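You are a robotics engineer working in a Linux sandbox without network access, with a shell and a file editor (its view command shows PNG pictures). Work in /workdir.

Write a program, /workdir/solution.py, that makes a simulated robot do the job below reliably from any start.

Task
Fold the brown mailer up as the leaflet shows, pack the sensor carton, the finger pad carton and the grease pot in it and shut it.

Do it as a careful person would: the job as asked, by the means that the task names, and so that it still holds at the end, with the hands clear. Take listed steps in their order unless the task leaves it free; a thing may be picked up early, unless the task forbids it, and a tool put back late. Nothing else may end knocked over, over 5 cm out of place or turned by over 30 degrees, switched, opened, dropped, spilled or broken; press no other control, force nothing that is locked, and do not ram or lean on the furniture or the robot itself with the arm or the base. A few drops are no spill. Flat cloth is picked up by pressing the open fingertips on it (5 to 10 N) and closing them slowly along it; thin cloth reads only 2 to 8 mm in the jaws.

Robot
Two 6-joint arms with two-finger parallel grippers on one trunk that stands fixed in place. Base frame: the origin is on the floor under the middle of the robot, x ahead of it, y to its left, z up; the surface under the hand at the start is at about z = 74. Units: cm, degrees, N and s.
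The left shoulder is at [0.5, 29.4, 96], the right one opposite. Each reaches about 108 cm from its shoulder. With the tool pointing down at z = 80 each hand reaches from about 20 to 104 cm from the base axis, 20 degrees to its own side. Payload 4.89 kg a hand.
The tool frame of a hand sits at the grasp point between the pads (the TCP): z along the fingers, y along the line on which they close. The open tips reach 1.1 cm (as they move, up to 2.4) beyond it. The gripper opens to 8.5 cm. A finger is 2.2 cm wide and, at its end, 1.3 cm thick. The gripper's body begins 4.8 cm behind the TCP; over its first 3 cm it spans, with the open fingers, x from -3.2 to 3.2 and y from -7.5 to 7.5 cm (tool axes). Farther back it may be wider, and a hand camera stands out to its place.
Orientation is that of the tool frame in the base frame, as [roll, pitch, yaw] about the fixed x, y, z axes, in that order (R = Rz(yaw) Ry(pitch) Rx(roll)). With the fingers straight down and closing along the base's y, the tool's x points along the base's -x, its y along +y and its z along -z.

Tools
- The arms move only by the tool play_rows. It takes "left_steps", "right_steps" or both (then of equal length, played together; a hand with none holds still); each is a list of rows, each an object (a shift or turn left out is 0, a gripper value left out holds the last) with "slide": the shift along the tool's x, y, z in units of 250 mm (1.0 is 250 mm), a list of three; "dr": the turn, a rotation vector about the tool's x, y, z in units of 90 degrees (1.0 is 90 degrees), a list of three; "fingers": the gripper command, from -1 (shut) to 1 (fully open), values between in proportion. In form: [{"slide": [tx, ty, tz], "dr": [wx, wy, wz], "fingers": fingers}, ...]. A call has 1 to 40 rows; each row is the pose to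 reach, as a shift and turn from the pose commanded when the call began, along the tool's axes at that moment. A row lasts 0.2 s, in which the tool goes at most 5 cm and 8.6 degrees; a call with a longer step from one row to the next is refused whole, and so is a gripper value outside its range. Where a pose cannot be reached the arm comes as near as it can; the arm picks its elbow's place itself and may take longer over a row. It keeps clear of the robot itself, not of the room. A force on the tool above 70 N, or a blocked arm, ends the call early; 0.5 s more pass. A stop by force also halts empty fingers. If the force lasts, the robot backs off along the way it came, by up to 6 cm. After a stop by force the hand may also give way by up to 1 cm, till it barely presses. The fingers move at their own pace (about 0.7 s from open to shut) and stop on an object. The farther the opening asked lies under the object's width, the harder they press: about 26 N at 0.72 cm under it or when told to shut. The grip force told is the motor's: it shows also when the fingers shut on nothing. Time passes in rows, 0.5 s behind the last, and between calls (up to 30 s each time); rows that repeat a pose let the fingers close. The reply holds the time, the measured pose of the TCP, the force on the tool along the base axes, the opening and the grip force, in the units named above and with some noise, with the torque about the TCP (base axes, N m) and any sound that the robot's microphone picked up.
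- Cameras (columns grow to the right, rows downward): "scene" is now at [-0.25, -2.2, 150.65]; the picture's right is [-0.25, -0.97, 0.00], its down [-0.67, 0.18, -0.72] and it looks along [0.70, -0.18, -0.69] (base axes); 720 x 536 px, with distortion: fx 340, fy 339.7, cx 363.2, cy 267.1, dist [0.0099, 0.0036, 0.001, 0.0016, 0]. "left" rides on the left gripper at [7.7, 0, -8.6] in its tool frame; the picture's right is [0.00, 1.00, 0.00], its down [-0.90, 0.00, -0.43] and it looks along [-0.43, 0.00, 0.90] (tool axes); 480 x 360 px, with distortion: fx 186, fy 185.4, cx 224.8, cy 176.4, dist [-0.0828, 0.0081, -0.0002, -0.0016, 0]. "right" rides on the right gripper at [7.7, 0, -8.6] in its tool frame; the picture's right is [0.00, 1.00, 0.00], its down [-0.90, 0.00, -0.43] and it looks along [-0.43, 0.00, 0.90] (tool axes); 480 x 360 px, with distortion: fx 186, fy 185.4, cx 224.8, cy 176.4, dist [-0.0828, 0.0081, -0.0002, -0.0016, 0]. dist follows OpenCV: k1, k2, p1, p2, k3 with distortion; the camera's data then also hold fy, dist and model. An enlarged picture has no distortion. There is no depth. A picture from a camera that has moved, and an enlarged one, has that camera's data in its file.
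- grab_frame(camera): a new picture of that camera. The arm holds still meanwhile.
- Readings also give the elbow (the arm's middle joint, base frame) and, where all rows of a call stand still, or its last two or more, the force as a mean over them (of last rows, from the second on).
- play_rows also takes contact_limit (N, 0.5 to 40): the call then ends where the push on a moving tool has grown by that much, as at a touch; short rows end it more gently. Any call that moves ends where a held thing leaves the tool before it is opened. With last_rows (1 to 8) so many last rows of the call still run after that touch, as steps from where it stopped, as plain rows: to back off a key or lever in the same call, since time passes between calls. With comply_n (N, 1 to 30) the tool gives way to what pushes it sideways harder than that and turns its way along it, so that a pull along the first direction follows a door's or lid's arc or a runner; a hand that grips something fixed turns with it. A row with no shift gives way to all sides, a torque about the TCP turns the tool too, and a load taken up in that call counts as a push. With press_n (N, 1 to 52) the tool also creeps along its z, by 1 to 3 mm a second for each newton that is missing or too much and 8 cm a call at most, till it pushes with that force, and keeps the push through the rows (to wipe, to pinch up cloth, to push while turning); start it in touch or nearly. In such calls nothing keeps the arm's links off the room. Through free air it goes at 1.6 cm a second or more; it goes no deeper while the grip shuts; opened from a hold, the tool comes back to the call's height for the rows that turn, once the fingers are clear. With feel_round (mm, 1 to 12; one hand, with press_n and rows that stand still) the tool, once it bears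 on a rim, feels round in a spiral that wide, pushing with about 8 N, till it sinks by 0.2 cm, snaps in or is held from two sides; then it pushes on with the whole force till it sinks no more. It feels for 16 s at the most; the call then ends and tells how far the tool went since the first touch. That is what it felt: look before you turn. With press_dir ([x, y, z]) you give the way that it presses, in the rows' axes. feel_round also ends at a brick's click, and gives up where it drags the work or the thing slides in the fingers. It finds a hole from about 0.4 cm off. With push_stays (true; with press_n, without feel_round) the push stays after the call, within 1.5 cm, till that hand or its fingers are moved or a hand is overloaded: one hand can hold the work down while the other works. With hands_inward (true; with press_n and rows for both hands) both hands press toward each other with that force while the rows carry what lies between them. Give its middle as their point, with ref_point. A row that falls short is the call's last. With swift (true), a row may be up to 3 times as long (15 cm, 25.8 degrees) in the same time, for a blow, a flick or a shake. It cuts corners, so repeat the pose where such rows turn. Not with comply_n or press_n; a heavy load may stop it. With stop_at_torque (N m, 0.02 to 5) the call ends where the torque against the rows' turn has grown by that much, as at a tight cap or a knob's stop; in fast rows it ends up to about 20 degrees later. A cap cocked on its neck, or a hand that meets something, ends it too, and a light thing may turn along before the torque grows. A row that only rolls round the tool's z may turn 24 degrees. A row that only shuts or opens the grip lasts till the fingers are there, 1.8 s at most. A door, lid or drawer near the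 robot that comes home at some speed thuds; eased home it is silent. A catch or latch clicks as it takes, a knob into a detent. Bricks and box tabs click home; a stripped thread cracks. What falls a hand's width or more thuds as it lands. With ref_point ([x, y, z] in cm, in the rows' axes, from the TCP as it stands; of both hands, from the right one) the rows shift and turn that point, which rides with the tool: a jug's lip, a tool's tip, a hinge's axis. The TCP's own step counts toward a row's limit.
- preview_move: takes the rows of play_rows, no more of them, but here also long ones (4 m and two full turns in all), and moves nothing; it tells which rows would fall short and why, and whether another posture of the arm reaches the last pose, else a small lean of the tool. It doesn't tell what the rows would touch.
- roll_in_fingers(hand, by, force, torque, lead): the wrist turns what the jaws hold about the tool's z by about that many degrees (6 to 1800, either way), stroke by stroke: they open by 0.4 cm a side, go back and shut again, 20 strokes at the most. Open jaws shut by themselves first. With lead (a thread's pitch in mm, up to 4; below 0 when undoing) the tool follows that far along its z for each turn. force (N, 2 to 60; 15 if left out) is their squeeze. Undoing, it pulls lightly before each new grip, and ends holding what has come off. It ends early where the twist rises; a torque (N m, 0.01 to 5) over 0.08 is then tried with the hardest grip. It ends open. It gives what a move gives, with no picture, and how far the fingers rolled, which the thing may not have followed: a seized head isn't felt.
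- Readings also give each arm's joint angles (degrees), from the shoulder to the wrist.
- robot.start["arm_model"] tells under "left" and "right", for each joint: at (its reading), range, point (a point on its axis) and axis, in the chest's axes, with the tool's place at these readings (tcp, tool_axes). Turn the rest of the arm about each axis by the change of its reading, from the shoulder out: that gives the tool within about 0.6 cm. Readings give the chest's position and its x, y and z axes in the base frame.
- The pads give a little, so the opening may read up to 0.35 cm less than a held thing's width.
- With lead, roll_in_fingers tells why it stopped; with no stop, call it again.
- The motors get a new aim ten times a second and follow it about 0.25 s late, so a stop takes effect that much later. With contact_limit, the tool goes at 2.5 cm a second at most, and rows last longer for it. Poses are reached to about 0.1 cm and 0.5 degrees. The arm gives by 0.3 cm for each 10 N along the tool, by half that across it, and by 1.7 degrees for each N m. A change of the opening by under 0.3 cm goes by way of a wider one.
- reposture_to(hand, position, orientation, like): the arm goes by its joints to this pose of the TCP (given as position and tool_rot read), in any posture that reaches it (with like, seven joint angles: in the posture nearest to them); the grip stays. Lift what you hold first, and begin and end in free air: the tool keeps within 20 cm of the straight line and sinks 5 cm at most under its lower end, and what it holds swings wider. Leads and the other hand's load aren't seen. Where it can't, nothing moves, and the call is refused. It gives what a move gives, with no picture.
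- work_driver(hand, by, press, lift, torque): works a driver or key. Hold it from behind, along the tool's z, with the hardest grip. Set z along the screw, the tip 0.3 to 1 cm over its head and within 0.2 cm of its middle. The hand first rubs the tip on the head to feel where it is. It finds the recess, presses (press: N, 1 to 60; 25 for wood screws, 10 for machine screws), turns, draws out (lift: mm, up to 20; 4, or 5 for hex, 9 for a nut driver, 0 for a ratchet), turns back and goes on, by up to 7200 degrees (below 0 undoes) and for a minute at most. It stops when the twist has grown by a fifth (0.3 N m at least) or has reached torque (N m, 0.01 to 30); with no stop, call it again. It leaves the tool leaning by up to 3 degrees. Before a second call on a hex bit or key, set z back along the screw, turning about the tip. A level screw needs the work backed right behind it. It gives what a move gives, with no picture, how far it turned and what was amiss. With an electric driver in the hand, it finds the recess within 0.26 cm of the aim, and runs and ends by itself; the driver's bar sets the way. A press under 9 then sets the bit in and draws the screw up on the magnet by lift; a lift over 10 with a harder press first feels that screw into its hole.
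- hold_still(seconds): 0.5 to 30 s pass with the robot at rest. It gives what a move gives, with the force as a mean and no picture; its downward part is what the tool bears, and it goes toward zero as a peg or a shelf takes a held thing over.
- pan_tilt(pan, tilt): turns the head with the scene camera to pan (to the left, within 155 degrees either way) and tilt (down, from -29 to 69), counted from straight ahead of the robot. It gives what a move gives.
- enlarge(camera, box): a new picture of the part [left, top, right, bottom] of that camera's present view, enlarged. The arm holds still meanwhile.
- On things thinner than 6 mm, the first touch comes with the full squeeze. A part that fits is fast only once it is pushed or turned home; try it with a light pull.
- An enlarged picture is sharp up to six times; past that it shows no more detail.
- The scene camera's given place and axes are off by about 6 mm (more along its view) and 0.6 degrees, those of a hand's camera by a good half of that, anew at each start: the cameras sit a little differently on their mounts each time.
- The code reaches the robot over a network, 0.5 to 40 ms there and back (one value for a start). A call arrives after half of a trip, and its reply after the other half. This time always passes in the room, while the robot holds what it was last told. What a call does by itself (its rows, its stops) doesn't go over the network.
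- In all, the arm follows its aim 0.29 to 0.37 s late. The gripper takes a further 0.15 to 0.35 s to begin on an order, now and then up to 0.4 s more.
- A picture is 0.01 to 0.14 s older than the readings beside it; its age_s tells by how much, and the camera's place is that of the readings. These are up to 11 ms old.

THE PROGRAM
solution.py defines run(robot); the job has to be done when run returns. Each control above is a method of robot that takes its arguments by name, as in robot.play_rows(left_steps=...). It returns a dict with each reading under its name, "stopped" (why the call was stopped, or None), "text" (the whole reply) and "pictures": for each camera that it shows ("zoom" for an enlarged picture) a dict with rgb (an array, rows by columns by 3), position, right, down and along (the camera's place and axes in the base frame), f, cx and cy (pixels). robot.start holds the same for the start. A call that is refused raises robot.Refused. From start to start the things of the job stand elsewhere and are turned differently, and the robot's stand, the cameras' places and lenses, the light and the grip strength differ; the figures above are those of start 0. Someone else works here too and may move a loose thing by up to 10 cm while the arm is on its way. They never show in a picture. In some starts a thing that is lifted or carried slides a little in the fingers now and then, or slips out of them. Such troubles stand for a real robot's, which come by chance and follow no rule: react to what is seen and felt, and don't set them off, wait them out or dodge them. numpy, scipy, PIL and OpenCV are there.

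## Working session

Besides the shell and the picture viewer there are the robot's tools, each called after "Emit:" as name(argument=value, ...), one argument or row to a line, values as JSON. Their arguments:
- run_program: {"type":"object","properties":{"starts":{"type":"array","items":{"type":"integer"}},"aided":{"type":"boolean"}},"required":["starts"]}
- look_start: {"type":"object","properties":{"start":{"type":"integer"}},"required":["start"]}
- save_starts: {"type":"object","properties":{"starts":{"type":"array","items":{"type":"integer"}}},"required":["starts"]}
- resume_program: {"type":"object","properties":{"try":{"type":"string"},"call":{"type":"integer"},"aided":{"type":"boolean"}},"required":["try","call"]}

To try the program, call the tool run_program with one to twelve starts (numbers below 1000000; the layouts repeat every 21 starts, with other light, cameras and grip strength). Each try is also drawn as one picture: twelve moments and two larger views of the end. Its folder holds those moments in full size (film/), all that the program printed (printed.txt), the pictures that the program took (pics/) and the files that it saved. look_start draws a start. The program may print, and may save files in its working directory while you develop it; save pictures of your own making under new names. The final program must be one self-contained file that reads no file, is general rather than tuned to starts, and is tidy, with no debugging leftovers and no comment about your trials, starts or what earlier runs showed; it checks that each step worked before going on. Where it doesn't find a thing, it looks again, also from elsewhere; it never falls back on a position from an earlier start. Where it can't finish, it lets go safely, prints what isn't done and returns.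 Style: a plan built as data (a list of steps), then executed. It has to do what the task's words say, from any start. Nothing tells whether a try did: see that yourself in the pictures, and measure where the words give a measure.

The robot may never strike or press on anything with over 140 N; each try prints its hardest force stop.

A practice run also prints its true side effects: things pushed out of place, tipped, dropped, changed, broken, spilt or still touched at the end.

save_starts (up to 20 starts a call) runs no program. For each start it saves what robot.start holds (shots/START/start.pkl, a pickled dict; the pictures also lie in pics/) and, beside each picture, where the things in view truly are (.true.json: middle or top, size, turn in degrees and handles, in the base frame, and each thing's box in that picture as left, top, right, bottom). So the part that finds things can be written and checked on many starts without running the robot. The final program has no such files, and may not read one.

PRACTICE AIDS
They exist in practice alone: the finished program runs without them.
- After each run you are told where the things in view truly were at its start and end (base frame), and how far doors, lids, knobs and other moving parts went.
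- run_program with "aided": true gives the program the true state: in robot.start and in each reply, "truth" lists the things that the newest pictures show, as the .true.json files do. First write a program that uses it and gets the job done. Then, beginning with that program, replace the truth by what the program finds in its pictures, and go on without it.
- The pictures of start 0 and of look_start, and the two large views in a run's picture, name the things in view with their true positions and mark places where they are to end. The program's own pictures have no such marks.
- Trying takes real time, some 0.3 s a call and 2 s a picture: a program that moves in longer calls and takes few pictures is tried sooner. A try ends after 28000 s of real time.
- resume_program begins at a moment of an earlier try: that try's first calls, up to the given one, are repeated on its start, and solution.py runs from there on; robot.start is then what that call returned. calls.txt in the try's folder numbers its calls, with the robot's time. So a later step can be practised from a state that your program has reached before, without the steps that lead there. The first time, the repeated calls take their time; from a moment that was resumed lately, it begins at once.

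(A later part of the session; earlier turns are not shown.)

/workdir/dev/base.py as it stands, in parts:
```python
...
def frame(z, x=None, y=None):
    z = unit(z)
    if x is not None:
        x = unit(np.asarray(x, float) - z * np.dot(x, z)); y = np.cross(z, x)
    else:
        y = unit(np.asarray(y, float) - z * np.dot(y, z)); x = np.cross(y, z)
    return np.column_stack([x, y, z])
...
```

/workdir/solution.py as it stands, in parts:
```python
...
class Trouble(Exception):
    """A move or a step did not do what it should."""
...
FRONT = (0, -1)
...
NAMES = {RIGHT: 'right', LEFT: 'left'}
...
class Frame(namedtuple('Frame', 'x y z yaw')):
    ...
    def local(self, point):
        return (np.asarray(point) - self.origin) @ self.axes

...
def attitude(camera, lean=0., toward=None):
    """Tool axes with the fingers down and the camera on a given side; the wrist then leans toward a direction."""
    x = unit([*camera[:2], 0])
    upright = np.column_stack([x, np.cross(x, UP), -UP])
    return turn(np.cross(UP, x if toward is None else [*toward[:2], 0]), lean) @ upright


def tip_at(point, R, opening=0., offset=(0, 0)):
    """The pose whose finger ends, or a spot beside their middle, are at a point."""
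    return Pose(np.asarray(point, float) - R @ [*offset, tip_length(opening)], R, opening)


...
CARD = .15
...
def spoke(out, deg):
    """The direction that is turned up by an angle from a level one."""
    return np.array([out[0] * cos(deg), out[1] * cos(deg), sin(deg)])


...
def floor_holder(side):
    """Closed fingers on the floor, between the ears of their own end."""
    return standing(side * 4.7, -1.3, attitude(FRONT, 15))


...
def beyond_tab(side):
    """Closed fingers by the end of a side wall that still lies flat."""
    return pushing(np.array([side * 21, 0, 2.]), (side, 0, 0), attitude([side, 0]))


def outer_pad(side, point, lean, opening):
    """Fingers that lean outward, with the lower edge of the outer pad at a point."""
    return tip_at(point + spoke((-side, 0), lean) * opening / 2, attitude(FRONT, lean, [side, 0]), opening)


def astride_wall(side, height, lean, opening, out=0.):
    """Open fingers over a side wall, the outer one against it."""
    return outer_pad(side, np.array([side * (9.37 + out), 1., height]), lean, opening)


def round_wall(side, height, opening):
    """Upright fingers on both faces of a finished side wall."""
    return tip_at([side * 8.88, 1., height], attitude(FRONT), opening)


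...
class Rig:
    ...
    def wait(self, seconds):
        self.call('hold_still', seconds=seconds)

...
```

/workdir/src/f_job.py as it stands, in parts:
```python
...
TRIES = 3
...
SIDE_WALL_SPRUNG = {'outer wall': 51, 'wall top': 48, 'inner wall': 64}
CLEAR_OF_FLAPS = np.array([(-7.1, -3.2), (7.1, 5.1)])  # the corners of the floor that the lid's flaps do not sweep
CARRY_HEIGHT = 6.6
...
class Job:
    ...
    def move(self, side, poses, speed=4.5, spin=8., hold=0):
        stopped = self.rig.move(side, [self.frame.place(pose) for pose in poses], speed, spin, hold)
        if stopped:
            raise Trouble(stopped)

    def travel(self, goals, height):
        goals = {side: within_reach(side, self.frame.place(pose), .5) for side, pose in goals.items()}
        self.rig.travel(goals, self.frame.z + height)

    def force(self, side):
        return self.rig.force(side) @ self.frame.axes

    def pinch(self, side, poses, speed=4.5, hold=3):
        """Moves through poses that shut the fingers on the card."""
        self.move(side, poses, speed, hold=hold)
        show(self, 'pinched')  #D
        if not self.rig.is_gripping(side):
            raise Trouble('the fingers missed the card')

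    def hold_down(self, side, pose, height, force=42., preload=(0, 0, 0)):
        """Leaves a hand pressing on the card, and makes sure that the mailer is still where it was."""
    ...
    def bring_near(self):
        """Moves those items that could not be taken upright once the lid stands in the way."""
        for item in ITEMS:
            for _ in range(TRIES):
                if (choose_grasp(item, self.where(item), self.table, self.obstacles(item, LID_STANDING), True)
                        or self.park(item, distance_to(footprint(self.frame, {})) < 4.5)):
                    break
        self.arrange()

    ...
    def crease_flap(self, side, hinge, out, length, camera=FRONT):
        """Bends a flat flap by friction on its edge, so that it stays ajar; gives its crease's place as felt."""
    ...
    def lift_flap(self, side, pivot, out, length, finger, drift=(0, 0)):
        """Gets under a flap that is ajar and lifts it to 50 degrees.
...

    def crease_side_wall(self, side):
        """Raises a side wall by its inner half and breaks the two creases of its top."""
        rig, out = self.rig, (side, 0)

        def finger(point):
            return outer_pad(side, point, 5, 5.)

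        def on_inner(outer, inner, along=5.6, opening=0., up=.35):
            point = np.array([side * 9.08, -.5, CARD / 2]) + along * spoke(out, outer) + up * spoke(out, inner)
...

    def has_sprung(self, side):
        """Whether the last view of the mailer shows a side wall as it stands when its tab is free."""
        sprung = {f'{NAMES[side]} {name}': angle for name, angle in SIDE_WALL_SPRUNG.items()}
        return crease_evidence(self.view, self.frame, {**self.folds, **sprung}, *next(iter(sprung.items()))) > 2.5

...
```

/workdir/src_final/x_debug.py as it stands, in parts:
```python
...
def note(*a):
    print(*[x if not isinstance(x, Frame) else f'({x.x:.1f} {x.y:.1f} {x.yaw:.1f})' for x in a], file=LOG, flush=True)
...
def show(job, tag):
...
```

```bash
cd /workdir; python3 - <<'EOF'
import glob,re
rows=[]
for f in sorted(glob.glob('runs/05[3-9]_*/log.txt')+glob.glob('runs/06[0-2]_*/log.txt')):
    L=open(f).read().split('\n'); st={}
    cur=None
    for i,l in enumerate(L):
        for k,v in re.findall(r'\b([A-Z]{2,3})=(-?\d+)',l): st[k]=int(v)
        if l.startswith('== '): side='L' if 'left' in l else 'R'
        if l.strip().startswith('push'):
            cur=dict(f=f[5:17],side=side,push=l.split()[1:],up=(st.get(side+'OW'),st.get(side+'WT'),st.get(side+'IW')))
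        if cur is not None and ' compressed' in l: cur['c']=(st.get(side+'OW'),st.get(side+'WT'),st.get(side+'IW'))
        if cur is not None and re.search(r's off',l) and 'off' not in cur:
            cur['off']=(st.get(side+'OW'),st.get(side+'WT'),st.get(side+'IW')); rows.append(cur); cur['n']=0
        if cur is not None and re.search(r's astride',l): cur['n']=cur.get('n',0)+1
        if l.startswith('== ') and cur is not None and 'lock' not in l and 'off' in cur: cur=None
import pickle; pickle.dump(rows,open('/tmp/rows.pkl','wb'))
rows.sort(key=lambda r:(r['off'][1] or 0))
for r in rows[:28]+rows[-8:]: print(r['f'],r['side'],len(r['push']),r['push'][0],r['push'][-1],'up',r['up'],'c',r.get('c'),'off',r['off'],'rolls',r['n'])
print(len(rows))
EOF
```

```text
059_start273 L 14 0.00/-8 0.39/40 up (50, 45, 10) c (61, 51, -4) off (47, 28, 8) rolls 1
059_start272 L 13 0.00/-11 0.40/40 up (50, 40, 16) c (60, 53, -6) off (48, 29, 6) rolls 2
056_start246 L 12 0.00/-11 0.31/42 up (49, 46, 10) c (56, 58, -6) off (47, 32, 6) rolls 1
059_start276 L 14 0.00/-10 0.52/41 up (50, 36, 19) c (61, 58, -11) off (47, 32, 2) rolls 1
054_start211 L 14 0.00/-8 0.50/38 up (51, 32, 22) c (60, 60, -13) off (48, 33, 2) rolls 1
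054_start213 L 14 0.00/-8 0.49/42 up (50, 36, 19) c (57, 65, -14) off (49, 36, 2) rolls 1
054_start218 L 13 0.00/-7 0.53/40 up (51, 34, 21) c (58, 65, -15) off (49, 36, 2) rolls 1
060_start297 L 14 0.00/-8 0.66/42 up (50, 29, 26) c (58, 85, -35) off (48, 48, -10) rolls 1
053_start183 L 14 0.00/-9 0.62/42 up (50, 31, 24) c (54, 92, -38) off (54, 52, -14) rolls 1
054_start210 R 8 0.00/-6 0.56/15 up (49, 9, 47) c (49, 94, -34) off (49, 53, -4) rolls 1
058_start263 R 6 0.00/-0 0.56/15 up (45, 10, 51) c (40, 95, -28) off (40, 53, 2) rolls 1
061_start302 R 7 0.00/-5 0.56/16 up (46, 10, 50) c (40, 95, -29) off (40, 53, 1) rolls 1
061_start304 R 6 0.00/-0 0.55/16 up (45, 13, 48) c (40, 95, -29) off (40, 53, -1) rolls 1
054_start215 R 8 0.00/-6 0.56/17 up (49, 11, 45) c (49, 97, -37) off (49, 54, -7) rolls 1
058_start260 L 10 0.00/-10 0.60/18 up (49, 14, 42) c (49, 97, -39) off (49, 54, -13) rolls 1
058_start268 L 9 0.00/-7 0.56/18 up (51, 13, 42) c (51, 96, -38) off (51, 54, -11) rolls 2
059_start278 L 7 0.00/1 0.56/16 up (47, 12, 46) c (42, 97, -32) off (48, 54, -3) rolls 1
060_start292 L 8 0.00/-6 0.56/16 up (46, 9, 49) c (43, 97, -33) off (46, 54, -2) rolls 1
060_start300 R 7 0.00/-4 0.56/15 up (45, 9, 51) c (42, 96, -31) off (42, 54, 0) rolls 1
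060_start305 L 5 0.00/7 0.57/15 up (44, 12, 50) c (39, 96, -28) off (48, 54, 2) rolls 1
061_start310 R 8 0.00/-6 0.56/17 up (48, 11, 46) c (46, 98, -36) off (46, 54, -7) rolls 1
062_start314 L 6 0.00/4 0.58/15 up (45, 12, 49) c (38, 95, -26) off (47, 54, 3) rolls 2
053_start200 R 8 0.00/-11 0.57/16 up (47, 9, 48) c (47, 99, -38) off (47, 55, -6) rolls 1
055_start226 R 7 0.00/-3 0.56/16 up (48, 10, 47) c (46, 99, -37) off (46, 55, -7) rolls 1
057_start259 R 7 0.00/-2 0.56/17 up (48, 13, 45) c (44, 99, -36) off (44, 55, -7) rolls 2
058_start262 L 11 0.00/-10 0.68/24 up (50, 16, 39) c (54, 96, -43) off (54, 55, -16) rolls 1
053_start177 R 7 0.00/-3 0.56/15 up (44, 10, 51) c (41, 100, -34) off (41, 56, -2) rolls 1
053_start181 L 7 0.00/-0 0.57/15 up (43, 10, 52) c (39, 100, -32) off (39, 56, 0) rolls 1
054_start224 R 12 0.00/-6 0.76/32 up (50, 25, 30) c (50, 130, -72) off (50, 74, -30) rolls 1
057_start242 L 12 0.00/-10 0.84/35 up (48, 23, 33) c (48, 127, -68) off (48, 74, -25) rolls 1
060_start299 L 13 0.00/-11 0.83/33 up (49, 22, 33) c (49, 129, -71) off (49, 74, -30) rolls 1
054_start224 L 9 0.00/5 0.84/32 up (47, 22, 36) c (47, 130, -67) off (47, 75, -28) rolls 1
059_start274 L 14 0.00/-5 0.83/34 up (50, 25, 30) c (54, 130, -76) off (48, 75, -33) rolls 1
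062_start315 R 12 0.00/-10 0.82/36 up (48, 23, 34) c (48, 129, -68) off (48, 75, -29) rolls 1
062_start328 L 12 0.00/-7 0.83/34 up (50, 22, 33) c (50, 131, -73) off (50, 75, -31) rolls 1
061_start311 L 13 0.00/-10 0.79/42 up (49, 28, 29) c (49, 133, -73) off (49, 76, -31) rolls 1
223
```

```bash
cd /workdir; ./sec 059_start273 8 10 150; echo; ./sec 059_start272 8 10 150; echo; ./sec 060_start305 8 10 150; echo; ./sec 062_start314 8 10 150
```

```text
179 held 0.94 0.12 rF[-1 -2 42]| feel 0.12/0 -0.01/-0 0.01/2| bite 11.6|186 42 0.08 2.8 lF[-2 1 1] LIW=35 LWT=14|190 50 rF[1 -2 42] LIW=32 LOW=6|192 pinched lF[15 -0 0] lo0.32 LIW=16 LOW=10 LWT=41|194 up rF[-0 -1 44] lF[1 0 -10] LIW=4 LOW=86 LWT=13|195 pinched lF[8 -2 -8] lo0.25 LIW=10 LOW=50 LWT=45 e[-0.14 0.28 -0.7]| push 0.00/-8 0.00/-4 0.00/-1 0.00/2 0.00/8 0.01/11 0.03/16 0.08/19 0.11/26 0.17/27 0.23/33 0.26/35 0.36/39 0.39/40|210 compressed 2.8 rF[2 3 41] lF[-21 -8 38] LIW=-4 LOW=61 LWT=51 e[0.08 0.40 -1.4]|212 off rF[3 0 44] lF[0 0 -0] LIW=8 LOW=47 LWT=28|215 held 0.95 0.76 rF[-1 4 22]|217 V LBE=95 LFE=96 LIW=19 LOW=91 LWT=51|222 astride LBE=89 LFE=90 LIW=66 LWT=94|223 shut o0.66 lF[1 -3 -7] LIW=104 LWT=76|224 down o0.66 lF[-4 -5 8]|226 open lF[0 -0 -0] LIW=101| !! heard: click|228 top lF[0 -1 8] LIW=90 LWT=90|232 found 0.74 88 rF[-0 1 1] lF[1 -1 -1] e[-0.21 0.11 -0.0]| ex left outer wall 85 4.4/1.4|

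155 held 0.94 0.40 rF[-2 -2 43]| feel -0.00/1 0.04/-0 0.02/0| bite 12.6|162 42 0.05 9.2 lF[-7 -1 6] LIW=36 LWT=10|166 50 lF[-1 -1 0] LIW=31 LOW=8|168 pinched lF[16 -0 0] lo0.29 LIW=18 LOW=12 LWT=36|170 up lF[0 -2 -10] LIW=4 LOW=87 LWT=11|171 pinched rF[-3 -1 41] lF[9 -2 -10] lo0.29 LIW=16 LOW=50 LWT=40| push 0.00/-11 0.00/-6 0.00/-0 0.00/2 0.00/8 0.04/11 0.07/17 0.12/21 0.15/24 0.21/28 0.29/32 0.34/37 0.40/40|185 compressed 3.0 rF[4 3 40] lF[-20 -7 36] LIW=-6 LOW=60 LWT=53 e[0.03 0.18 -1.3]|187 off rF[3 2 43] lF[-1 -0 -1] LIW=6 LOW=48 LWT=29|190 held 0.96 0.91 rF[0 2 22]|192 V LBE=92 LIW=17 LOW=91 LWT=50|197 astride LBE=89 LFE=89 LIW=68 LWT=94|#198 stop: row 6 (left hand): the held thing left the tool; the commanded p|199 shut o0.64 rF[-0 -2 24] lF[-2 -0 -7] LIW=106 LWT=74|200 down o0.64 rF[1 1 21] lF[-6 -3 5]|202 open lF[0 -0 0]|204 top lF[-1 -4 15]|206 held 0.95 0.94|208 V lF[0 0 1]|213 astride rF[-0 -0 23]|214 shut o0.62 lF[4 -0 -3]|215 down o0.62 lF[1 -5 13]|217 open lF[1 -1 -1] LIW=104| !! heard: click|219 top lF[-1 -1 10] LIW=90 LWT=89|223 found 0.70 88 rF[0 0 -1] lF[0 -0 -1] e[-0.26 0.05 -0.2]| ex left outer wall 85 4.3/1.4|

153 held 0.96 0.14 rF[-0 -2 40]| feel -0.00/0 -0.01/2 -0.01/0| bite 12.0|160 42 -0.11 7.5 lF[-6 -0 4] LIW=33 LWT=11|164 50 lF[-1 1 1] LOW=5|166 pinched lF[9 2 0] lo0.22 LIW=46|168 up rF[-0 0 40] lF[-1 -4 2] LIW=18 LOW=86 LWT=1|169 pinched lF[1 -1 -0] lo0.22 LIW=50 LOW=44 LWT=12| push 0.00/7 0.03/12 0.07/19 0.24/16 0.57/15|175 compressed 4.6 rF[2 -1 42] lF[-9 0 9] LIW=-28 LOW=39 LWT=96|177 off lF[0 -0 0] LIW=2 LOW=48 LWT=54|180 held 0.95 0.29 rF[-1 -0 21]|182 V LIW=5 LOW=86 LWT=67|187 astride LIW=65 LOW=89 LWT=97|188 shut o0.62 lF[4 -0 -0] LIW=102 LWT=78|189 down o0.62 rF[-3 3 20] lF[5 -7 24]|191 open rF[-2 0 22] lF[-0 1 -0] LIW=98 LWT=81| !!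 heard: click|193 top lF[-1 -1 13] LIW=90 LWT=89|197 found 0.69 88 rF[-0 0 0] lF[-0 0 0] e[-0.10 0.14 -0.2]| ex left outer wall 85 4.4/3.6|

153 held 0.94 0.22 rF[-2 -1 42] BW=79 FW=85| feel -0.01/-0 0.04/-1 0.04/0| bite 11.2|160 42 -0.03 9.5 rF[0 1 42] lF[-7 -1 6] LIW=38 LWT=9|164 50 lF[-1 1 1] LIW=30 LOW=6|166 pinched rF[-2 -0 43] lF[16 -0 0] lo0.18 LIW=46|168 up lF[-0 -3 -0] LIW=18 LOW=85 LWT=1|169 pinched lo0.23 LIW=49 LOW=45 LWT=12| push 0.00/4 0.02/8 0.04/12 0.07/18 0.34/17 0.58/15|176 compressed 4.4 rF[2 1 42] lF[-9 -2 8] LIW=-26 LOW=38 LWT=95|178 off lF[0 0 0] LIW=3 LOW=47 LWT=54|180 held 0.96 0.39 rF[2 2 23]|182 V LIW=6 LOW=89 LWT=61|187 astride LBE=91 LIW=83 LWT=77|188 shut o0.63 rF[-0 2 22] lF[-3 -1 -6] BW=82 LFE=89 LIW=105|189 down o0.63 lF[-6 -5 13]|191 open lF[-0 -0 -0] LIW=102|193 top lF[-0 -1 8] LIW=94 LWT=85| !! heard: click|195 held 0.92 0.59 LIW=91 LWT=88|197 V lF[-1 0 -0]|202 astride|203 shut o0.66 lF[4 -0 -0] LIW=94|205 open lF[-0 0 -1]|208 found 0.97 89 rF[0 0 0] e[-0.09 0.20 -0.6]| ex left outer wall 100 4.2/2.3|
```

```bash
cd /workdir; python3 - <<'EOF'
import glob,re,numpy as np
rows=[]
for f in sorted(glob.glob('runs/05[3-9]_*/log.txt')+glob.glob('runs/06[0-2]_*/log.txt')):
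    L=open(f).read().split('\n'); st={}; e=None; edge=None; cur=None; po=None
    for i,l in enumerate(L):
        for k,v in re.findall(r'\b([A-Z]{2,3})=(-?\d+)',l): st[k]=int(v)
        m=re.search(r' e\[(\S+) (\S+) (\S+)\]',l)
        if m and 'sight' not in l: e=[float(x) for x in m.groups()]
        m=re.search(r's 42 (\S+)',l)
        if m: edge=float(m[1])
        if l.startswith('== '): side='L' if 'left' in l else 'R'
        if re.search(r's up',l) and 'upright' not in l: up=(st.get(side+'OW'),st.get(side+'WT'),st.get(side+'IW')); upl=l
        if l.strip().startswith('push'):
            p=l.split()[1:]
            rows.append((f[5:17],side,edge,e[0]*(1 if side=='R' else -1),up,st.get(side+'WT'),len(p),float(p[0].split('/')[1])))
A=np.array([[r[2],r[3],r[4][0],r[4][1],r[5],r[6],r[7],r[1]=='L'] for r in rows],float)
np.set_printoptions(precision=2,suppress=True,linewidth=160)
print('edge, e_out, upOW, upWT, WT44, n, f0, left'); print(np.corrcoef(A.T)); print(A.mean(0),A.std(0))
for lo,hi in ((0,12),(12,16),(16,22),(22,28),(28,60)):
    s=A[(A[:,4]>=lo)&(A[:,4]<hi)]; print(lo,hi,len(s),s.mean(0),s.std(0)[:2])
EOF
```

```text
edge, e_out, upOW, upWT, WT44, n, f0, left
[[ 1.    0.61  0.33  0.41  0.46  0.44 -0.19  0.16]
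 [ 0.61  1.    0.43  0.46  0.52  0.51 -0.22  0.43]
 [ 0.33  0.43  1.    0.19  0.33  0.18  0.11  0.12]
 [ 0.41  0.46  0.19  1.    0.93  0.73 -0.35  0.24]
 [ 0.46  0.52  0.33  0.93  1.    0.77 -0.32  0.31]
 [ 0.44  0.51  0.18  0.73  0.77  1.   -0.68  0.31]
 [-0.19 -0.22  0.11 -0.35 -0.32 -0.68  1.   -0.12]
 [ 0.16  0.43  0.12  0.24  0.31  0.31 -0.12  1.  ]]
[-0.1  -0.03 85.75  2.33 15.35  9.11 -4.08  0.5 ] [0.11 0.1  1.1  2.66 7.26 2.63 4.64 0.5 ]
0 12 98 [-0.14 -0.06 85.33  0.94 10.26  7.59 -3.44  0.38] [0.11 0.09]
12 16 56 [-0.12 -0.05 86.02  0.98 13.09  7.68 -1.62  0.46] [0.09 0.09]
16 22 25 [-0.04  0.01 85.84  2.76 18.4  11.6  -6.92  0.6 ] [0.07 0.09]
22 28 26 [-0.    0.06 86.08  5.58 23.85 13.   -7.27  0.73] [0.07 0.08]
28 60 18 [-0.02  0.09 86.61  8.83 33.61 12.78 -6.67  0.83] [0.07 0.07]
```

```bash
cd /workdir; cat build; grep -n "def tip_at" -A14 src/a_geom.py; grep -n "def attitude" -A14 src/a_geom.py
```

```text
#!/usr/bin/env python3
"""build [final] [until=N] [resume=RUN:STEP]"""
import sys,glob,re,py_compile,pickle
a=dict((x.split('=')+[''])[:2] for x in sys.argv[1:])
t=''.join(open(f).read() for f in sorted(glob.glob('/workdir/src/[a-g]_*.py')))
if 'final' in a:
    t=''.join(l for l in t.splitlines(True) if not l.rstrip().endswith('#D'))
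    t=re.sub(r'\n{4,}','\n\n\n',t)
else:
    st=None
    if 'resume' in a:
        run,k,*n=a['resume'].split(':'); d=glob.glob(f"/workdir/runs/{run}*")[0]; st=pickle.dumps(dict(pickle.load(open(f'{d}/state_{k}.pkl','rb')),index=int((n or [k])[0]))); print('try',d.split('/')[-1],'call',pickle.loads(st)['ncall'])
    t+=open('/workdir/src/x_debug.py').read()+f"RESUME = {st!r}\nUNTIL = {a.get('until',99)}\nTOPPLE = {'topple' in a}\nBESIDE = {'beside' in a}\n"
open('/workdir/solution.py','w').write(t); py_compile.compile('/workdir/solution.py',doraise=True); print(len(t.splitlines()),'lines')
116:def tip_at(point, R, opening=0., offset=(0, 0)):
117-    """The pose whose finger ends, or a spot beside their middle, are at a point."""
118-    return Pose(np.asarray(point, float) - R @ [*offset, tip_length(opening)], R, opening)
119-
120-
121-# ------------------------------------------------------------------------------------------------- the things' shapes
122-
123-CARD = .15
124-Panel = namedtuple('Panel', 'parent crease axis outline')
125-
126-
127-def cut_blank():
128-    """The mailer's panels, each with a point and the axis of its crease and its outline on the flat blank."""
129-    def whole(half):
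130-        return half + [(-u, v) for u, v in half[::-1]]
109:def attitude(camera, lean=0., toward=None):
110-    """Tool axes with the fingers down and the camera on a given side; the wrist then leans toward a direction."""
111-    x = unit([*camera[:2], 0])
112-    upright = np.column_stack([x, np.cross(x, UP), -UP])
113-    return turn(np.cross(UP, x if toward is None else [*toward[:2], 0]), lean) @ upright
114-
115-
116-def tip_at(point, R, opening=0., offset=(0, 0)):
117-    """The pose whose finger ends, or a spot beside their middle, are at a point."""
118-    return Pose(np.asarray(point, float) - R @ [*offset, tip_length(opening)], R, opening)
119-
120-
121-# ------------------------------------------------------------------------------------------------- the things' shapes
122-
123-CARD = .15
```

```bash
cd /workdir; cat src/a_geom.py
```

```text
"""Folds the brown mailer, packs the two cartons and the grease pot in it and shuts it.

Lengths are in cm, angles in degrees and forces in N. The mailer's frame has its origin on the table under the middle
of the mailer's floor, u along the long walls and v toward the lid. A side is 1 (right) or -1 (left); it names a hand
and, once the mailer faces the robot, the end of the mailer that this hand works on.
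"""
import itertools
import math
import re
from collections import namedtuple

import cv2
import numpy as np
from scipy import ndimage
from scipy.spatial import KDTree
from scipy.spatial.transform import Rotation


class Trouble(Exception):
    """A move or a step did not do what it should."""


# ---------------------------------------------------------------------------------------------------------- geometry

UP = np.array([0., 0., 1.])
FRONT = (0, -1)
RIGHT, LEFT = 1, -1
NAMES = {RIGHT: 'right', LEFT: 'left'}
TABLE_HEIGHT = 74.


def sin(deg):
    return np.sin(np.radians(deg))


def cos(deg):
    return np.cos(np.radians(deg))


def heading(vector):
    return math.degrees(math.atan2(vector[1], vector[0]))


def wrap(deg, period=360):
    return (deg + period / 2) % period - period / 2


def unit(vector):
    return np.asarray(vector, float) / np.linalg.norm(vector)


def turn(axis, deg):
    """The rotation matrix about an axis."""
    return cv2.Rodrigues(unit(axis) * math.radians(deg))[0]


def rotation_between(a, b):
    """The rotation vector, along the axes a, that turns them into the axes b."""
    return Rotation.from_matrix(a.T @ b).as_rotvec(degrees=True)


class Frame(namedtuple('Frame', 'x y z yaw')):
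    """An upright frame, given in the robot's base frame."""

    @property
    def origin(self):
        return np.array(self[:3])

    @property
    def axes(self):
        return turn(UP, self.yaw)

    def point(self, local):
        return self.origin + np.asarray(local) @ self.axes.T

    def local(self, point):
        return (np.asarray(point) - self.origin) @ self.axes

    def place(self, pose):
        return Pose(self.point(pose.p), self.axes @ pose.R, pose.opening)


def tip_length(opening):
    """How far the finger ends reach beyond the grasp point."""
    return math.sqrt(5.715 ** 2 - (opening / 2 - .6) ** 2) - 3.283


class Pose(namedtuple('Pose', 'p R opening')):
    """A hand's grasp point, its tool axes and the opening of its fingers."""

    @property
    def tip(self):
        return self.p + self.R[:, 2] * tip_length(self.opening)

    def shifted(self, shift):
        return self._replace(p=self.p + shift)

    def raised(self, height):
        return self.shifted(UP * max(0., height - self.tip[2]))

    def backed(self, distance):
        return self.shifted(-self.R[:, 2] * distance)

    def toward(self, other, part):
        rotation = Rotation.from_rotvec(rotation_between(self.R, other.R) * part, degrees=True).as_matrix()
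        return Pose(self.p + (other.p - self.p) * part, self.R @ rotation, other.opening)


def attitude(camera, lean=0., toward=None):
    """Tool axes with the fingers down and the camera on a given side; the wrist then leans toward a direction."""
    x = unit([*camera[:2], 0])
    upright = np.column_stack([x, np.cross(x, UP), -UP])
    return turn(np.cross(UP, x if toward is None else [*toward[:2], 0]), lean) @ upright


def tip_at(point, R, opening=0., offset=(0, 0)):
    """The pose whose finger ends, or a spot beside their middle, are at a point."""
    return Pose(np.asarray(point, float) - R @ [*offset, tip_length(opening)], R, opening)


# ------------------------------------------------------------------------------------------------- the things' shapes

CARD = .15
Panel = namedtuple('Panel', 'parent crease axis outline')


def cut_blank():
    """The mailer's panels, each with a point and the axis of its crease and its outline on the flat blank."""
    def whole(half):
        return half + [(-u, v) for u, v in half[::-1]]

    ear = [(8.85, 5.3), (13.15, 5.3), (13.55, 5.75), (13.55, 8.5), (11.05, 10.), (8.85, 10.15)]
    wing = [(8.27, 10.6), (9.5, 11.), (10.5, 11.85), (11.9, 13.6), (12.7, 15.), (12.7, 18.45), (8.27, 20.)]
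    panels = {
        'floor': Panel(None, None, None, whole([(9.08, -5.1), (9.08, 5.1)])),
        'front wall': Panel('floor', (0, -5.1), (-1, 0),
                            whole([(8.85, -5.1), (8.85, -10.3), (1.1, -10.3), (.6, -9.4)])),
        'back wall': Panel('floor', (0, 5.1), (1, 0), whole([(8.85, 5.1), (8.85, 10.28)])),
        'lid': Panel('back wall', (0, 10.28), (1, 0), whole([(8.27, 10.28), (8.27, 20.25)])),
        'tuck flap': Panel('lid', (0, 20.25), (1, 0),
                           whole([(7.9, 20.25), (7.9, 22.9), (7.6, 24.), (6.8, 24.8), (5.7, 25.1)])),
    }
    for side, end in NAMES.items():
        for name, parent, outline in (
                ('front ear', 'front wall', [(u, -v) for u, v in ear]),
                ('back ear', 'back wall', ear),
                ('lid wing', 'lid', wing),
                ('outer wall', 'floor', [(9.08, -5.22), (14.28, -5.22), (14.28, 5.22), (9.08, 5.22)]),
                ('wall top', f'{end} outer wall', [(14.28, -4.95), (14.76, -4.95), (14.76, 4.95), (14.28, 4.95)]),
                ('inner wall', f'{end} wall top', [(14.76, -4.95), (19.85, -4.63), (19.85, 4.63), (14.76, 4.95)])):
            mirrored = [(side * u, v) for u, v in outline]
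            panels[f'{end} {name}'] = Panel(parent, mirrored[0], (0, -side), mirrored)
    return panels


def dotted(corners, spacing=.5):
    """Points all round a polygon."""
    corners = np.asarray(corners, float)
    return np.vstack([np.linspace(a, b, 1 + int(np.linalg.norm(b - a) / spacing), endpoint=False)
                      for a, b in zip(corners, np.roll(corners, -1, 0))])


PANELS = cut_blank()
OUTLINES = {name: dotted([(u, v, CARD / 2) for u, v in panel.outline]) for name, panel in PANELS.items()}
BLANK = np.vstack(list(OUTLINES.values()))[::4]


def mailer_faces(folds):
    """The outlines of the mailer's panels in its own frame, for the angles of its creases."""
    placed = {'floor': (np.eye(3), np.zeros(3))}
    for name, panel in PANELS.items():
        if panel.parent:
            R, shift = placed[panel.parent]
            crease, fold = np.array([*panel.crease, CARD / 2]), turn([*panel.axis, 0], folds.get(name, 0.))
            placed[name] = (R @ fold, R @ (crease - fold @ crease) + shift)
    return [OUTLINES[name] @ R.T + shift for name, (R, shift) in placed.items()]


class Item(namedtuple('Item', 'name colour width length height round')):
    """A thing to pack; its frame lies under its middle, with the first axis across its width."""

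    def faces(self):
        if self.round:
            plan = [(cos(a), sin(a)) for a in range(0, 360, 20)]
        else:
            plan = [(1, 1), (-1, 1), (-1, -1), (1, -1)]
        foot = np.array([(x * self.width / 2, y * self.length / 2, 0.) for x, y in plan])
        top = foot + UP * self.height
        walls = zip(foot, np.roll(foot, 1, 0), np.roll(top, 1, 0), top)
        return [dotted(face, .3) for face in (top, *walls)]


SENSOR = Item('sensor carton', 'blue', 4., 6., 2.2, False)
FINGER_PADS = Item('finger pad carton', 'yellow', 3.6, 5.4, 2., False)
POT = Item('grease pot', 'red', 4., 4., 2.4, True)
ITEMS = (SENSOR, FINGER_PADS, POT)


# ------------------------------------------------------------------------------------------------- the robot's shape

Posture = namedtuple('Posture', 'spare room roll links')


def arm_base(side):
    return np.array([6., -42. * side, 96.])


def home(side):
    """A pose out of the way, from which the hand's camera looks over the table."""
    return tip_at([48, -50 * side, TABLE_HEIGHT + 28], attitude((-1, 0), 15))


def posture(side, pose):
    """An arm at a pose: how much farther it could stretch and fold, its wrist's roll, and its links."""
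    base, along = arm_base(side), pose.R[:, 2]
    wrist = pose.p - 24.2 * along
    out = wrist - base
    pan = heading(out) - side * math.degrees(math.asin(min(1., 13.4 / math.hypot(*out[:2]))))
    ahead, left = np.array([cos(pan), sin(pan), 0.]), np.array([-sin(pan), cos(pan), 0.])
    outward, last = -side * left, unit(np.cross(along, left))
    bend = wrist - 10 * last
    forearm = bend + 12.7 * outward
    x, z = (forearm - base) @ ahead, forearm[2] - base[2]
    span = math.hypot(x, z)
    lift = math.atan2(z, x) + math.acos(np.clip((42.5 ** 2 + span ** 2 - 39.2 ** 2) / (85 * span), -1, 1))
    elbow = base + 42.5 * (ahead * math.cos(lift) + UP * math.sin(lift)) - .7 * outward
    roll = math.degrees(math.atan2(np.cross(last, pose.R[:, 0]) @ along, -last @ pose.R[:, 0]))
    links = [(base - 13.8 * outward, elbow - 13.1 * outward, 5.8), (elbow - 13.1 * outward, elbow, 5.8),
             (elbow, forearm, 4.4), (forearm + 2 * outward, bend, 4.4), (bend - 2.5 * last, wrist, 4.4),
             (wrist - 2.5 * along, pose.p - 11 * along, 4.3)]
    return Posture(81.7 - span, min(span - 16.5, math.hypot(*out[:2]) - 18), roll, links)


def hand_balls(pose):
    """Balls (x, y, z, radius) that fill a gripper and its camera."""
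    tip, half = tip_length(pose.opening), pose.opening / 2
    balls = [(0, 0, -8.5, 3.9), (0, 0, -5.5, 2.2), (7.7, 0, -9.3, 2.4), (5, 0, -11, 1.6), (-4.2, 0, -7.8, 2),
             (-4.2, 0, -10, 2)]
    for s in (1, -1):
        balls += [(7.7, s, -9.3, 2.2), (0, s * (half + .5), tip - 1, 1.2), (0, s * (half + .6), tip - 2.8, 1.3),
                  (0, s * (half + 1.6), tip - 5, 1.7), (0, s * 5.9, -3, 1.7), (0, s * 5.9, -5.3, 1.7),
                  (0, s * 5.6, -7.3, 1.7), (0, s * (half / 2 + 1), -4, 2)]
    balls = np.array(balls, float)
    return np.column_stack([pose.p + balls[:, :3] @ pose.R.T, balls[:, 3]])


def arm_balls(side, pose):
    """Balls that fill a whole arm."""
    chains = [np.linspace([*a, radius], [*b, radius], 2 + int(np.linalg.norm(b - a) / 3.5))
              for a, b, radius in posture(side, pose).links]
    return np.vstack([*chains, hand_balls(pose)])


def gap(balls, others):
    distances = np.linalg.norm(balls[:, None, :3] - others[None, :, :3], axis=2)
    return (distances - balls[:, None, 3] - others[None, :, 3]).min()


def reachable(side, poses, spare=1.):
    """Whether an arm can pass through the poses without its wrist meeting a stop."""
    postures = [posture(side, pose) for pose in poses]
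    rolls = np.array([each.roll for each in postures])
    return (min(min(each.spare, each.room) for each in postures) >= spare
            and abs(rolls).max() <= 175 - 3 * min(spare, 2) and (abs(np.diff(rolls)) < 120).all())
```

```bash
cd /workdir; python3 - <<'EOF'
import glob,re,collections
c=collections.Counter(); n=0
for f in sorted(glob.glob('runs/05[0-9]_*/log.txt')+glob.glob('runs/06[0-2]_*/log.txt')):
    n+=1; seen=set()
    for l in open(f):
        if l.startswith('== '): step=int(l.split()[1])
        if 'JUMP' in l:
            name=re.search(r'JUMP ([a-z ]+)',l)[1].strip()
            if name in ('brown mailer','sensor carton','finger pad carton','grease pot'):
                c[name,step]+=1
                if name=='brown mailer' and step>3: print(f,step,l.strip()[:130])
print(n); 
for k in sorted(c): print(k,c[k])
t=collections.Counter()
for f in sorted(glob.glob('runs/05[6-9]_*/log.txt')+glob.glob('runs/06[0-2]_*/log.txt')):
    for l in open(f):
        if l.startswith('== '): step=int(l.split()[1])
        if l.startswith('TROUBLE'): t[step,re.sub(r'\d+','N',l[8:70].split('[')[0])]+=1
for k in sorted(t): print(k,t[k])
EOF
python3 - <<'EOF'
import glob,re,numpy as np
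rows=[]
for f in sorted(glob.glob('/workdir/runs/05[3-9]_*/log.txt')+glob.glob('/workdir/runs/06[0-2]_*/log.txt')):
    L=open(f).read().split('\n'); st={}; e=None; edge=None
    for i,l in enumerate(L):
        for k,v in re.findall(r'\b([A-Z]{2,3})=(-?\d+)',l): st[k]=int(v)
        m=re.search(r' e\[(\S+) (\S+) (\S+)\]',l)
        if m and 'sight' not in l: e=[float(x) for x in m.groups()]
        m=re.search(r's 42 (\S+)',l)
        if m: edge=float(m[1])
        if l.startswith('== '): side='L' if 'left' in l else 'R'
        if l.strip().startswith('push'):
            p=l.split()[1:]; wt=st.get(side+'WT'); ow=st.get(side+'OW')
        if re.search(r's off',l) and 'p' in dir() and p:
            rows.append((edge,e[0]*(1 if side=='R' else -1),wt,ow,len(p),st.get(side+'WT'),side=='L')); p=None
A=np.array(rows,float); np.set_printoptions(precision=2,suppress=True,linewidth=160)
X=np.column_stack([A[:,0],A[:,1],np.ones(len(A))]); print(np.linalg.lstsq(X,A[:,2],rcond=None)[0])
for lo,hi in ((-1,-.3),(-.3,-.22),(-.22,-.15),(-.15,-.08),(-.08,0),(0,1)):
    s=A[(A[:,0]>=lo)&(A[:,0]<hi)]; print(lo,hi,len(s),s.mean(0),'bad',(s[:,2]>=22).mean().round(2),'min off',s[:,5].min(),'min ow',s[:,3].min())
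EOF
```

```text
126
('brown mailer', 1) 1
('finger pad carton', 1) 2
('finger pad carton', 2) 2
('finger pad carton', 14) 17
('finger pad carton', 16) 1
('grease pot', 1) 12
('grease pot', 15) 8
('sensor carton', 1) 2
('sensor carton', 2) 3
('sensor carton', 13) 15
('sensor carton', 15) 1
(4, 'the back wall is not seen where it should stand ') 4
(5, 'stopped in row N (left hand): the force on the tool passed it') 1
(5, 'stopped in row N (left hand): the force on the tool passed its') 4
(5, 'the front wall is not seen where it should stand ') 1
(9, 'stopped in row N (right hand): the force on the tool passed it') 1
(11, 'stopped in row N (left hand): the force on the tool passed it') 1
(11, 'stopped in row N (left hand): the force on the tool passed its') 5
(13, 'the sensor carton could not be gripped ') 4
(14, 'the arms cannot take that way ') 1
(14, 'the finger pad carton could not be gripped ') 1
(14, 'the finger pad carton does not slide ') 1
(14, 'there is no way to move the finger pad carton ') 3
(18, 'the lid has caught on something ') 13
[ 34.83 -18.91  16.35]
-1 -0.3 8 [-0.34 -0.13 10.5  46.5   7.5  59.12  0.5 ] bad 0.0 min off 54.0 min ow 44.0
-0.3 -0.22 27 [-0.26 -0.16 10.81 46.3   7.59 59.37  0.48] bad 0.0 min off 54.0 min ow 39.0
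-0.22 -0.15 20 [-0.19 -0.16 12.6  46.85  7.75 58.3   0.4 ] bad 0.05 min off 33.0 min ow 42.0
-0.15 -0.08 56 [-0.12 -0.14 13.27 47.64  8.55 60.39  0.41] bad 0.09 min off 53.0 min ow 43.0
-0.08 0 74 [-0.04 -0.12 16.47 48.07  9.64 60.82  0.49] bad 0.24 min off 32.0 min ow 44.0
0 1 38 [ 0.05 -0.09 21.92 48.61 11.05 60.42  0.74] bad 0.53 min off 28.0 min ow 41.0
```

```bash
cd /workdir; cp -r src src_063; python3 - <<'EOF'
import re
s=open('src/f_job.py').read()
a=s.index("    def crease_side_wall(self, side):"); b=s.index("    def has_sprung(self, side):")
new='''    def buckle(self, side, poses, toward):
        """Pushes gripped card through poses till a crease snaps; gives how far the card yielded."""
        touched, yielded = None, 0.
        for pose in poses:
            self.move(side, [pose], .5, hold=2)
            push, at = -self.force(side) @ toward, self.frame.local(self.rig.pose(side).p) @ toward
            if touched is None and push > 4:
                touched = at
            yielded = 0. if touched is None else at - touched
            feel.append(f'{yielded:.2f}/{push:.0f}')  #D
            if push > 40 or yielded > np.interp(push, [18, 28], [.55, .75]):
                break
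        note('   push', *feel); feel.clear()  #D
        if touched is None:
            raise Trouble('the card gave no resistance')
        return yielded

    def crease_side_wall(self, side):
        """Raises a side wall by its inner half and breaks the two creases of its top.

        Fingers that grip too deep cover the top and keep it from buckling; then they grip again, a little higher.
        """
        rig, out = self.rig, (side, 0)

        def finger(point):
            return outer_pad(side, point, 5, 5.)

        def on_inner(outer, inner, along=5.6, opening=0., up=.35):
            point = pivot + (-side * 5.22, -.5, CARD / 2) + along * spoke(out, outer) + up * spoke(out, inner)
            point = point - (side * PROVOKE.get(side, 0), 0, 0)  #D
            return outer_pad(side, point, 90 - inner, opening)

        self.hold_down(-side, floor_holder(-side), 8, preload=(side * 4, 0, 0))
        self.travel({side: beyond_tab(side)}, 9)
        pivot = self.crease_flap(side, (side * 14.52, 0), out, 5.53, out)
        self.travel({side: finger(np.array([side * 20.8, -2.5, 2.]))}, 5)
        self.lift_flap(side, pivot - (0, 2.5, 0), out, 5.33, finger)
        self.move(side, [on_inner(0, 58, 5.7, 5, 3.6), on_inner(0, 66, 5.7, 4, 2.8)], .8, hold=1)
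        self.pinch(side, [on_inner(0, 66, 5.6, 3, 1.8)] + [on_inner(0, 66, 5.5, opening, 1.2) for opening in (2, 1, 0)],
                   .8, 4)
        rising = ((15, 72), (30, 82), (45, 90), (60, 96), (75, 101), (86, 104))
        self.move(side, [on_inner(*angles) for angles in rising], .8, hold=2)
        rig.wait(5)
        show(self, 'up')  #D
        self.move(side, [on_inner(outer, 106) for outer in (72, 58)], .8)
        for up in (.35, .7, 1.):
            if up > .35:
                self.move(side, [on_inner(46, 106, 5.4, 0., up - .35), on_inner(46, 106, 5.4, .9, up - .35)], .5, hold=3)
                self.move(side, [on_inner(44, 106, 5.6, .9, up)], .5, hold=1)
            self.pinch(side, [on_inner(44, 106, 5.6, 0., up)], .8, 1 if up == .35 else 4)
            if PROVOKE.get(side) == 0: break  #D
            strokes = [on_inner(44, 106, along, 0., up) for along in np.arange(5.4, 2.7, -.2)]
            if self.buckle(side, strokes, -spoke(out, 44)) > .55:
                break
            show(self, 'stiff')  #D
        rig.wait(4)
        show(self, 'compressed')  #D
        self.move(side, [on_inner(47, 106, 5.2, opening, up) for opening in (0, 3)], .5, hold=3)
        self.move(side, [on_inner(47, 106, 5.2, 3, 7)], 2., hold=1)
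        self.folds.update({f'{NAMES[side]} {name}': angle
                           for name, angle in (('outer wall', 45), ('wall top', 58), ('inner wall', -8))})
        rig.clicked = False
        show(self, 'off')  #D

    def roll_side_wall(self, side, stages):
        """Rolls a creased side wall over the ears between the fingers and works its tab into the floor's slot.

        The tab rides on the floor till it drops in, so the fingers rise as they shut and then draw the wall down.
        They let go at once if they have caught the inner wall edgewise.
        """
        rig = self.rig
        self.travel({side: astride_wall(side, 3.4, 45, 4.5, 9)}, 11)
        self.move(side, [astride_wall(side, 3.4, 45, 4.5)], .8, hold=2)
        show(self, 'V')  #D
        for stage in stages:
            self.move(side, [astride_wall(side, *stage)], .6, 5., hold=1)
            show(self, f'stage o{rig.pose(side).opening:.2f}')  #D
        closing = [astride_wall(side, 1.3, 0, 1.6), astride_wall(side, 1.6, 0, 1.1), round_wall(side, 1.9, .7),
                   round_wall(side, 2.2, 0.)]
        self.move(side, closing, .15, hold=3)
        show(self, f'shut o{rig.pose(side).opening:.2f}')  #D
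        if rig.pose(side).opening > 2:
            self.move(side, [round_wall(side, 2.2, 7.5)], hold=5)
            self.move(side, [round_wall(side, 10., 7.5)], 1.5)
            show(self, 'JAM left')  #D
            return
        if not rig.clicked:
            self.move(side, [round_wall(side, 1.2, 0.)], .15, hold=2)
            show(self, f'down o{rig.pose(side).opening:.2f}')  #D
        self.move(side, [round_wall(side, 2., 3.)], .3, hold=3)
        self.move(side, [round_wall(side, 7., 3.)], 2.)
        show(self, 'open')  #D
        if not rig.clicked:
            self.move(side, [tip_at([side * 8.2, 0, 6.4], attitude(FRONT))], hold=4)
            self.move(side, [tip_at([side * 8.2, 0, 4.75], attitude(FRONT))], .2, hold=3)
            show(self, 'top')  #D

'''
s=s[:a]+new+s[b:]
s=s.replace('''        for _ in range(TRIES):
            if not rig.clicked:
                self.hold_down(-side, floor_holder(-side), 8, 22.)
                self.roll_side_wall(side)
''','''        for stages in (WIDE_ROLL, TIGHT_ROLL, TIGHT_ROLL):
            if not rig.clicked:
                self.hold_down(-side, floor_holder(-side), 8, 22.)
                self.roll_side_wall(side, stages)
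''')
s=s.replace('''CLEAR_OF_FLAPS =''','''WIDE_ROLL = ((3.2, 30, 4.3), (3., 15, 4.), (2.2, 0, 3.6), (1.2, 0, 3.2), (1., 0, 2.2))  # height, lean and opening
TIGHT_ROLL = ((3.2, 30, 4.), (3.2, 15, 3.3), (2.8, 0, 2.6), (2., 0, 2.2), (1.1, 0, 2.))
CLEAR_OF_FLAPS =''',1)
open('src/f_job.py','w').write(s)
b=open('build').read()
b=b.replace("BESIDE = {'beside' in a}\\n","BESIDE = {'beside' in a}\\nPROVOKE = {a.get('provoke') or '{}'}\\n")
open('build','w').write(b)
EOF
./build until=11 'provoke={-1:0,1:.42}'; tail -5 solution.py; cat ot; cat src/t_common.py | head -40
```

```text
2230 lines
RESUME = None
UNTIL = 11
TOPPLE = False
BESIDE = False
PROVOKE = {-1:0,1:.42}
#!/bin/bash
mkdir -p /tmp/fake; cd /tmp/fake; f=$1; shift; cat /workdir/src/[a-f]_*.py /workdir/src/t_common.py /workdir/src/$f > t_$$.py; python3 t_$$.py "$@"; rm t_$$.py
import pickle,glob,json,os,sys,time
from PIL import Image
def truth(s):
    T={}
    for f in glob.glob(f'/workdir/shots/{s}/pics/*.true.json'):
        for t in json.load(open(f))['things']: T[t['name']]=t
    return T
def read_pose(r,s):
    n=NAMES[s]; return Pose(np.array(r[n+'_position']),Rotation.from_euler('xyz',r[n+'_tool_rot'],degrees=True).as_matrix(),r[n+'_opening'])
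def start_views(s):
    r=pickle.load(open(f'/workdir/shots/{s}/start.pkl','rb'))
    balls=np.vstack([arm_balls(k,read_pose(r,k)) for k in NAMES])
    return [View(c,r['pictures'][c],np.zeros(6),balls) for c in ('scene','left','right')]
STARTS=sorted(map(int,os.listdir('/workdir/shots')))
def save(ims,cols,name='/workdir/v.png'):
    h=max(i.shape[0] for i in ims); w=max(i.shape[1] for i in ims); o=np.zeros((h*((len(ims)+cols-1)//cols),w*cols,3),np.uint8)
    for k,i in enumerate(ims): o[k//cols*h:k//cols*h+i.shape[0],k%cols*w:k%cols*w+i.shape[1]]=i
    Image.fromarray(o).save(name)
def overlay(v,faces,col=(0,255,0),im=None):
    if im is None: im=(v.lens['rgb']*(.6+.4*v.clear[...,None])).astype(np.uint8)
    i,n=v.silhouette(faces)
    for p in v.project(np.vstack(faces)[i]): cv2.circle(im,tuple(np.round(p).astype(int).tolist()),1,col,-1)
    return im
def load(run,call):
    f=glob.glob(f'/workdir/runs/{run}/view_{call:03d}_*.pkl')[0]; return load_file(f)
def load_file(f):
    d=pickle.load(open(f,'rb')); p=dict(d['picture'],rgb=cv2.imdecode(d['png'],1))
    v=View(d['camera'],p,d['mount'],d['balls']); v.d=d; return v
def state(run,k):
    st=pickle.load(open(f'/workdir/runs/{run}/state_{k}.pkl','rb'))
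    return st,Table(np.unpackbits(st['top'])[:GRID[..., 0].size].reshape(GRID.shape[:2]) > 0, {ITEMS[i]: Frame(*f) for i, f in st['items0']})
```

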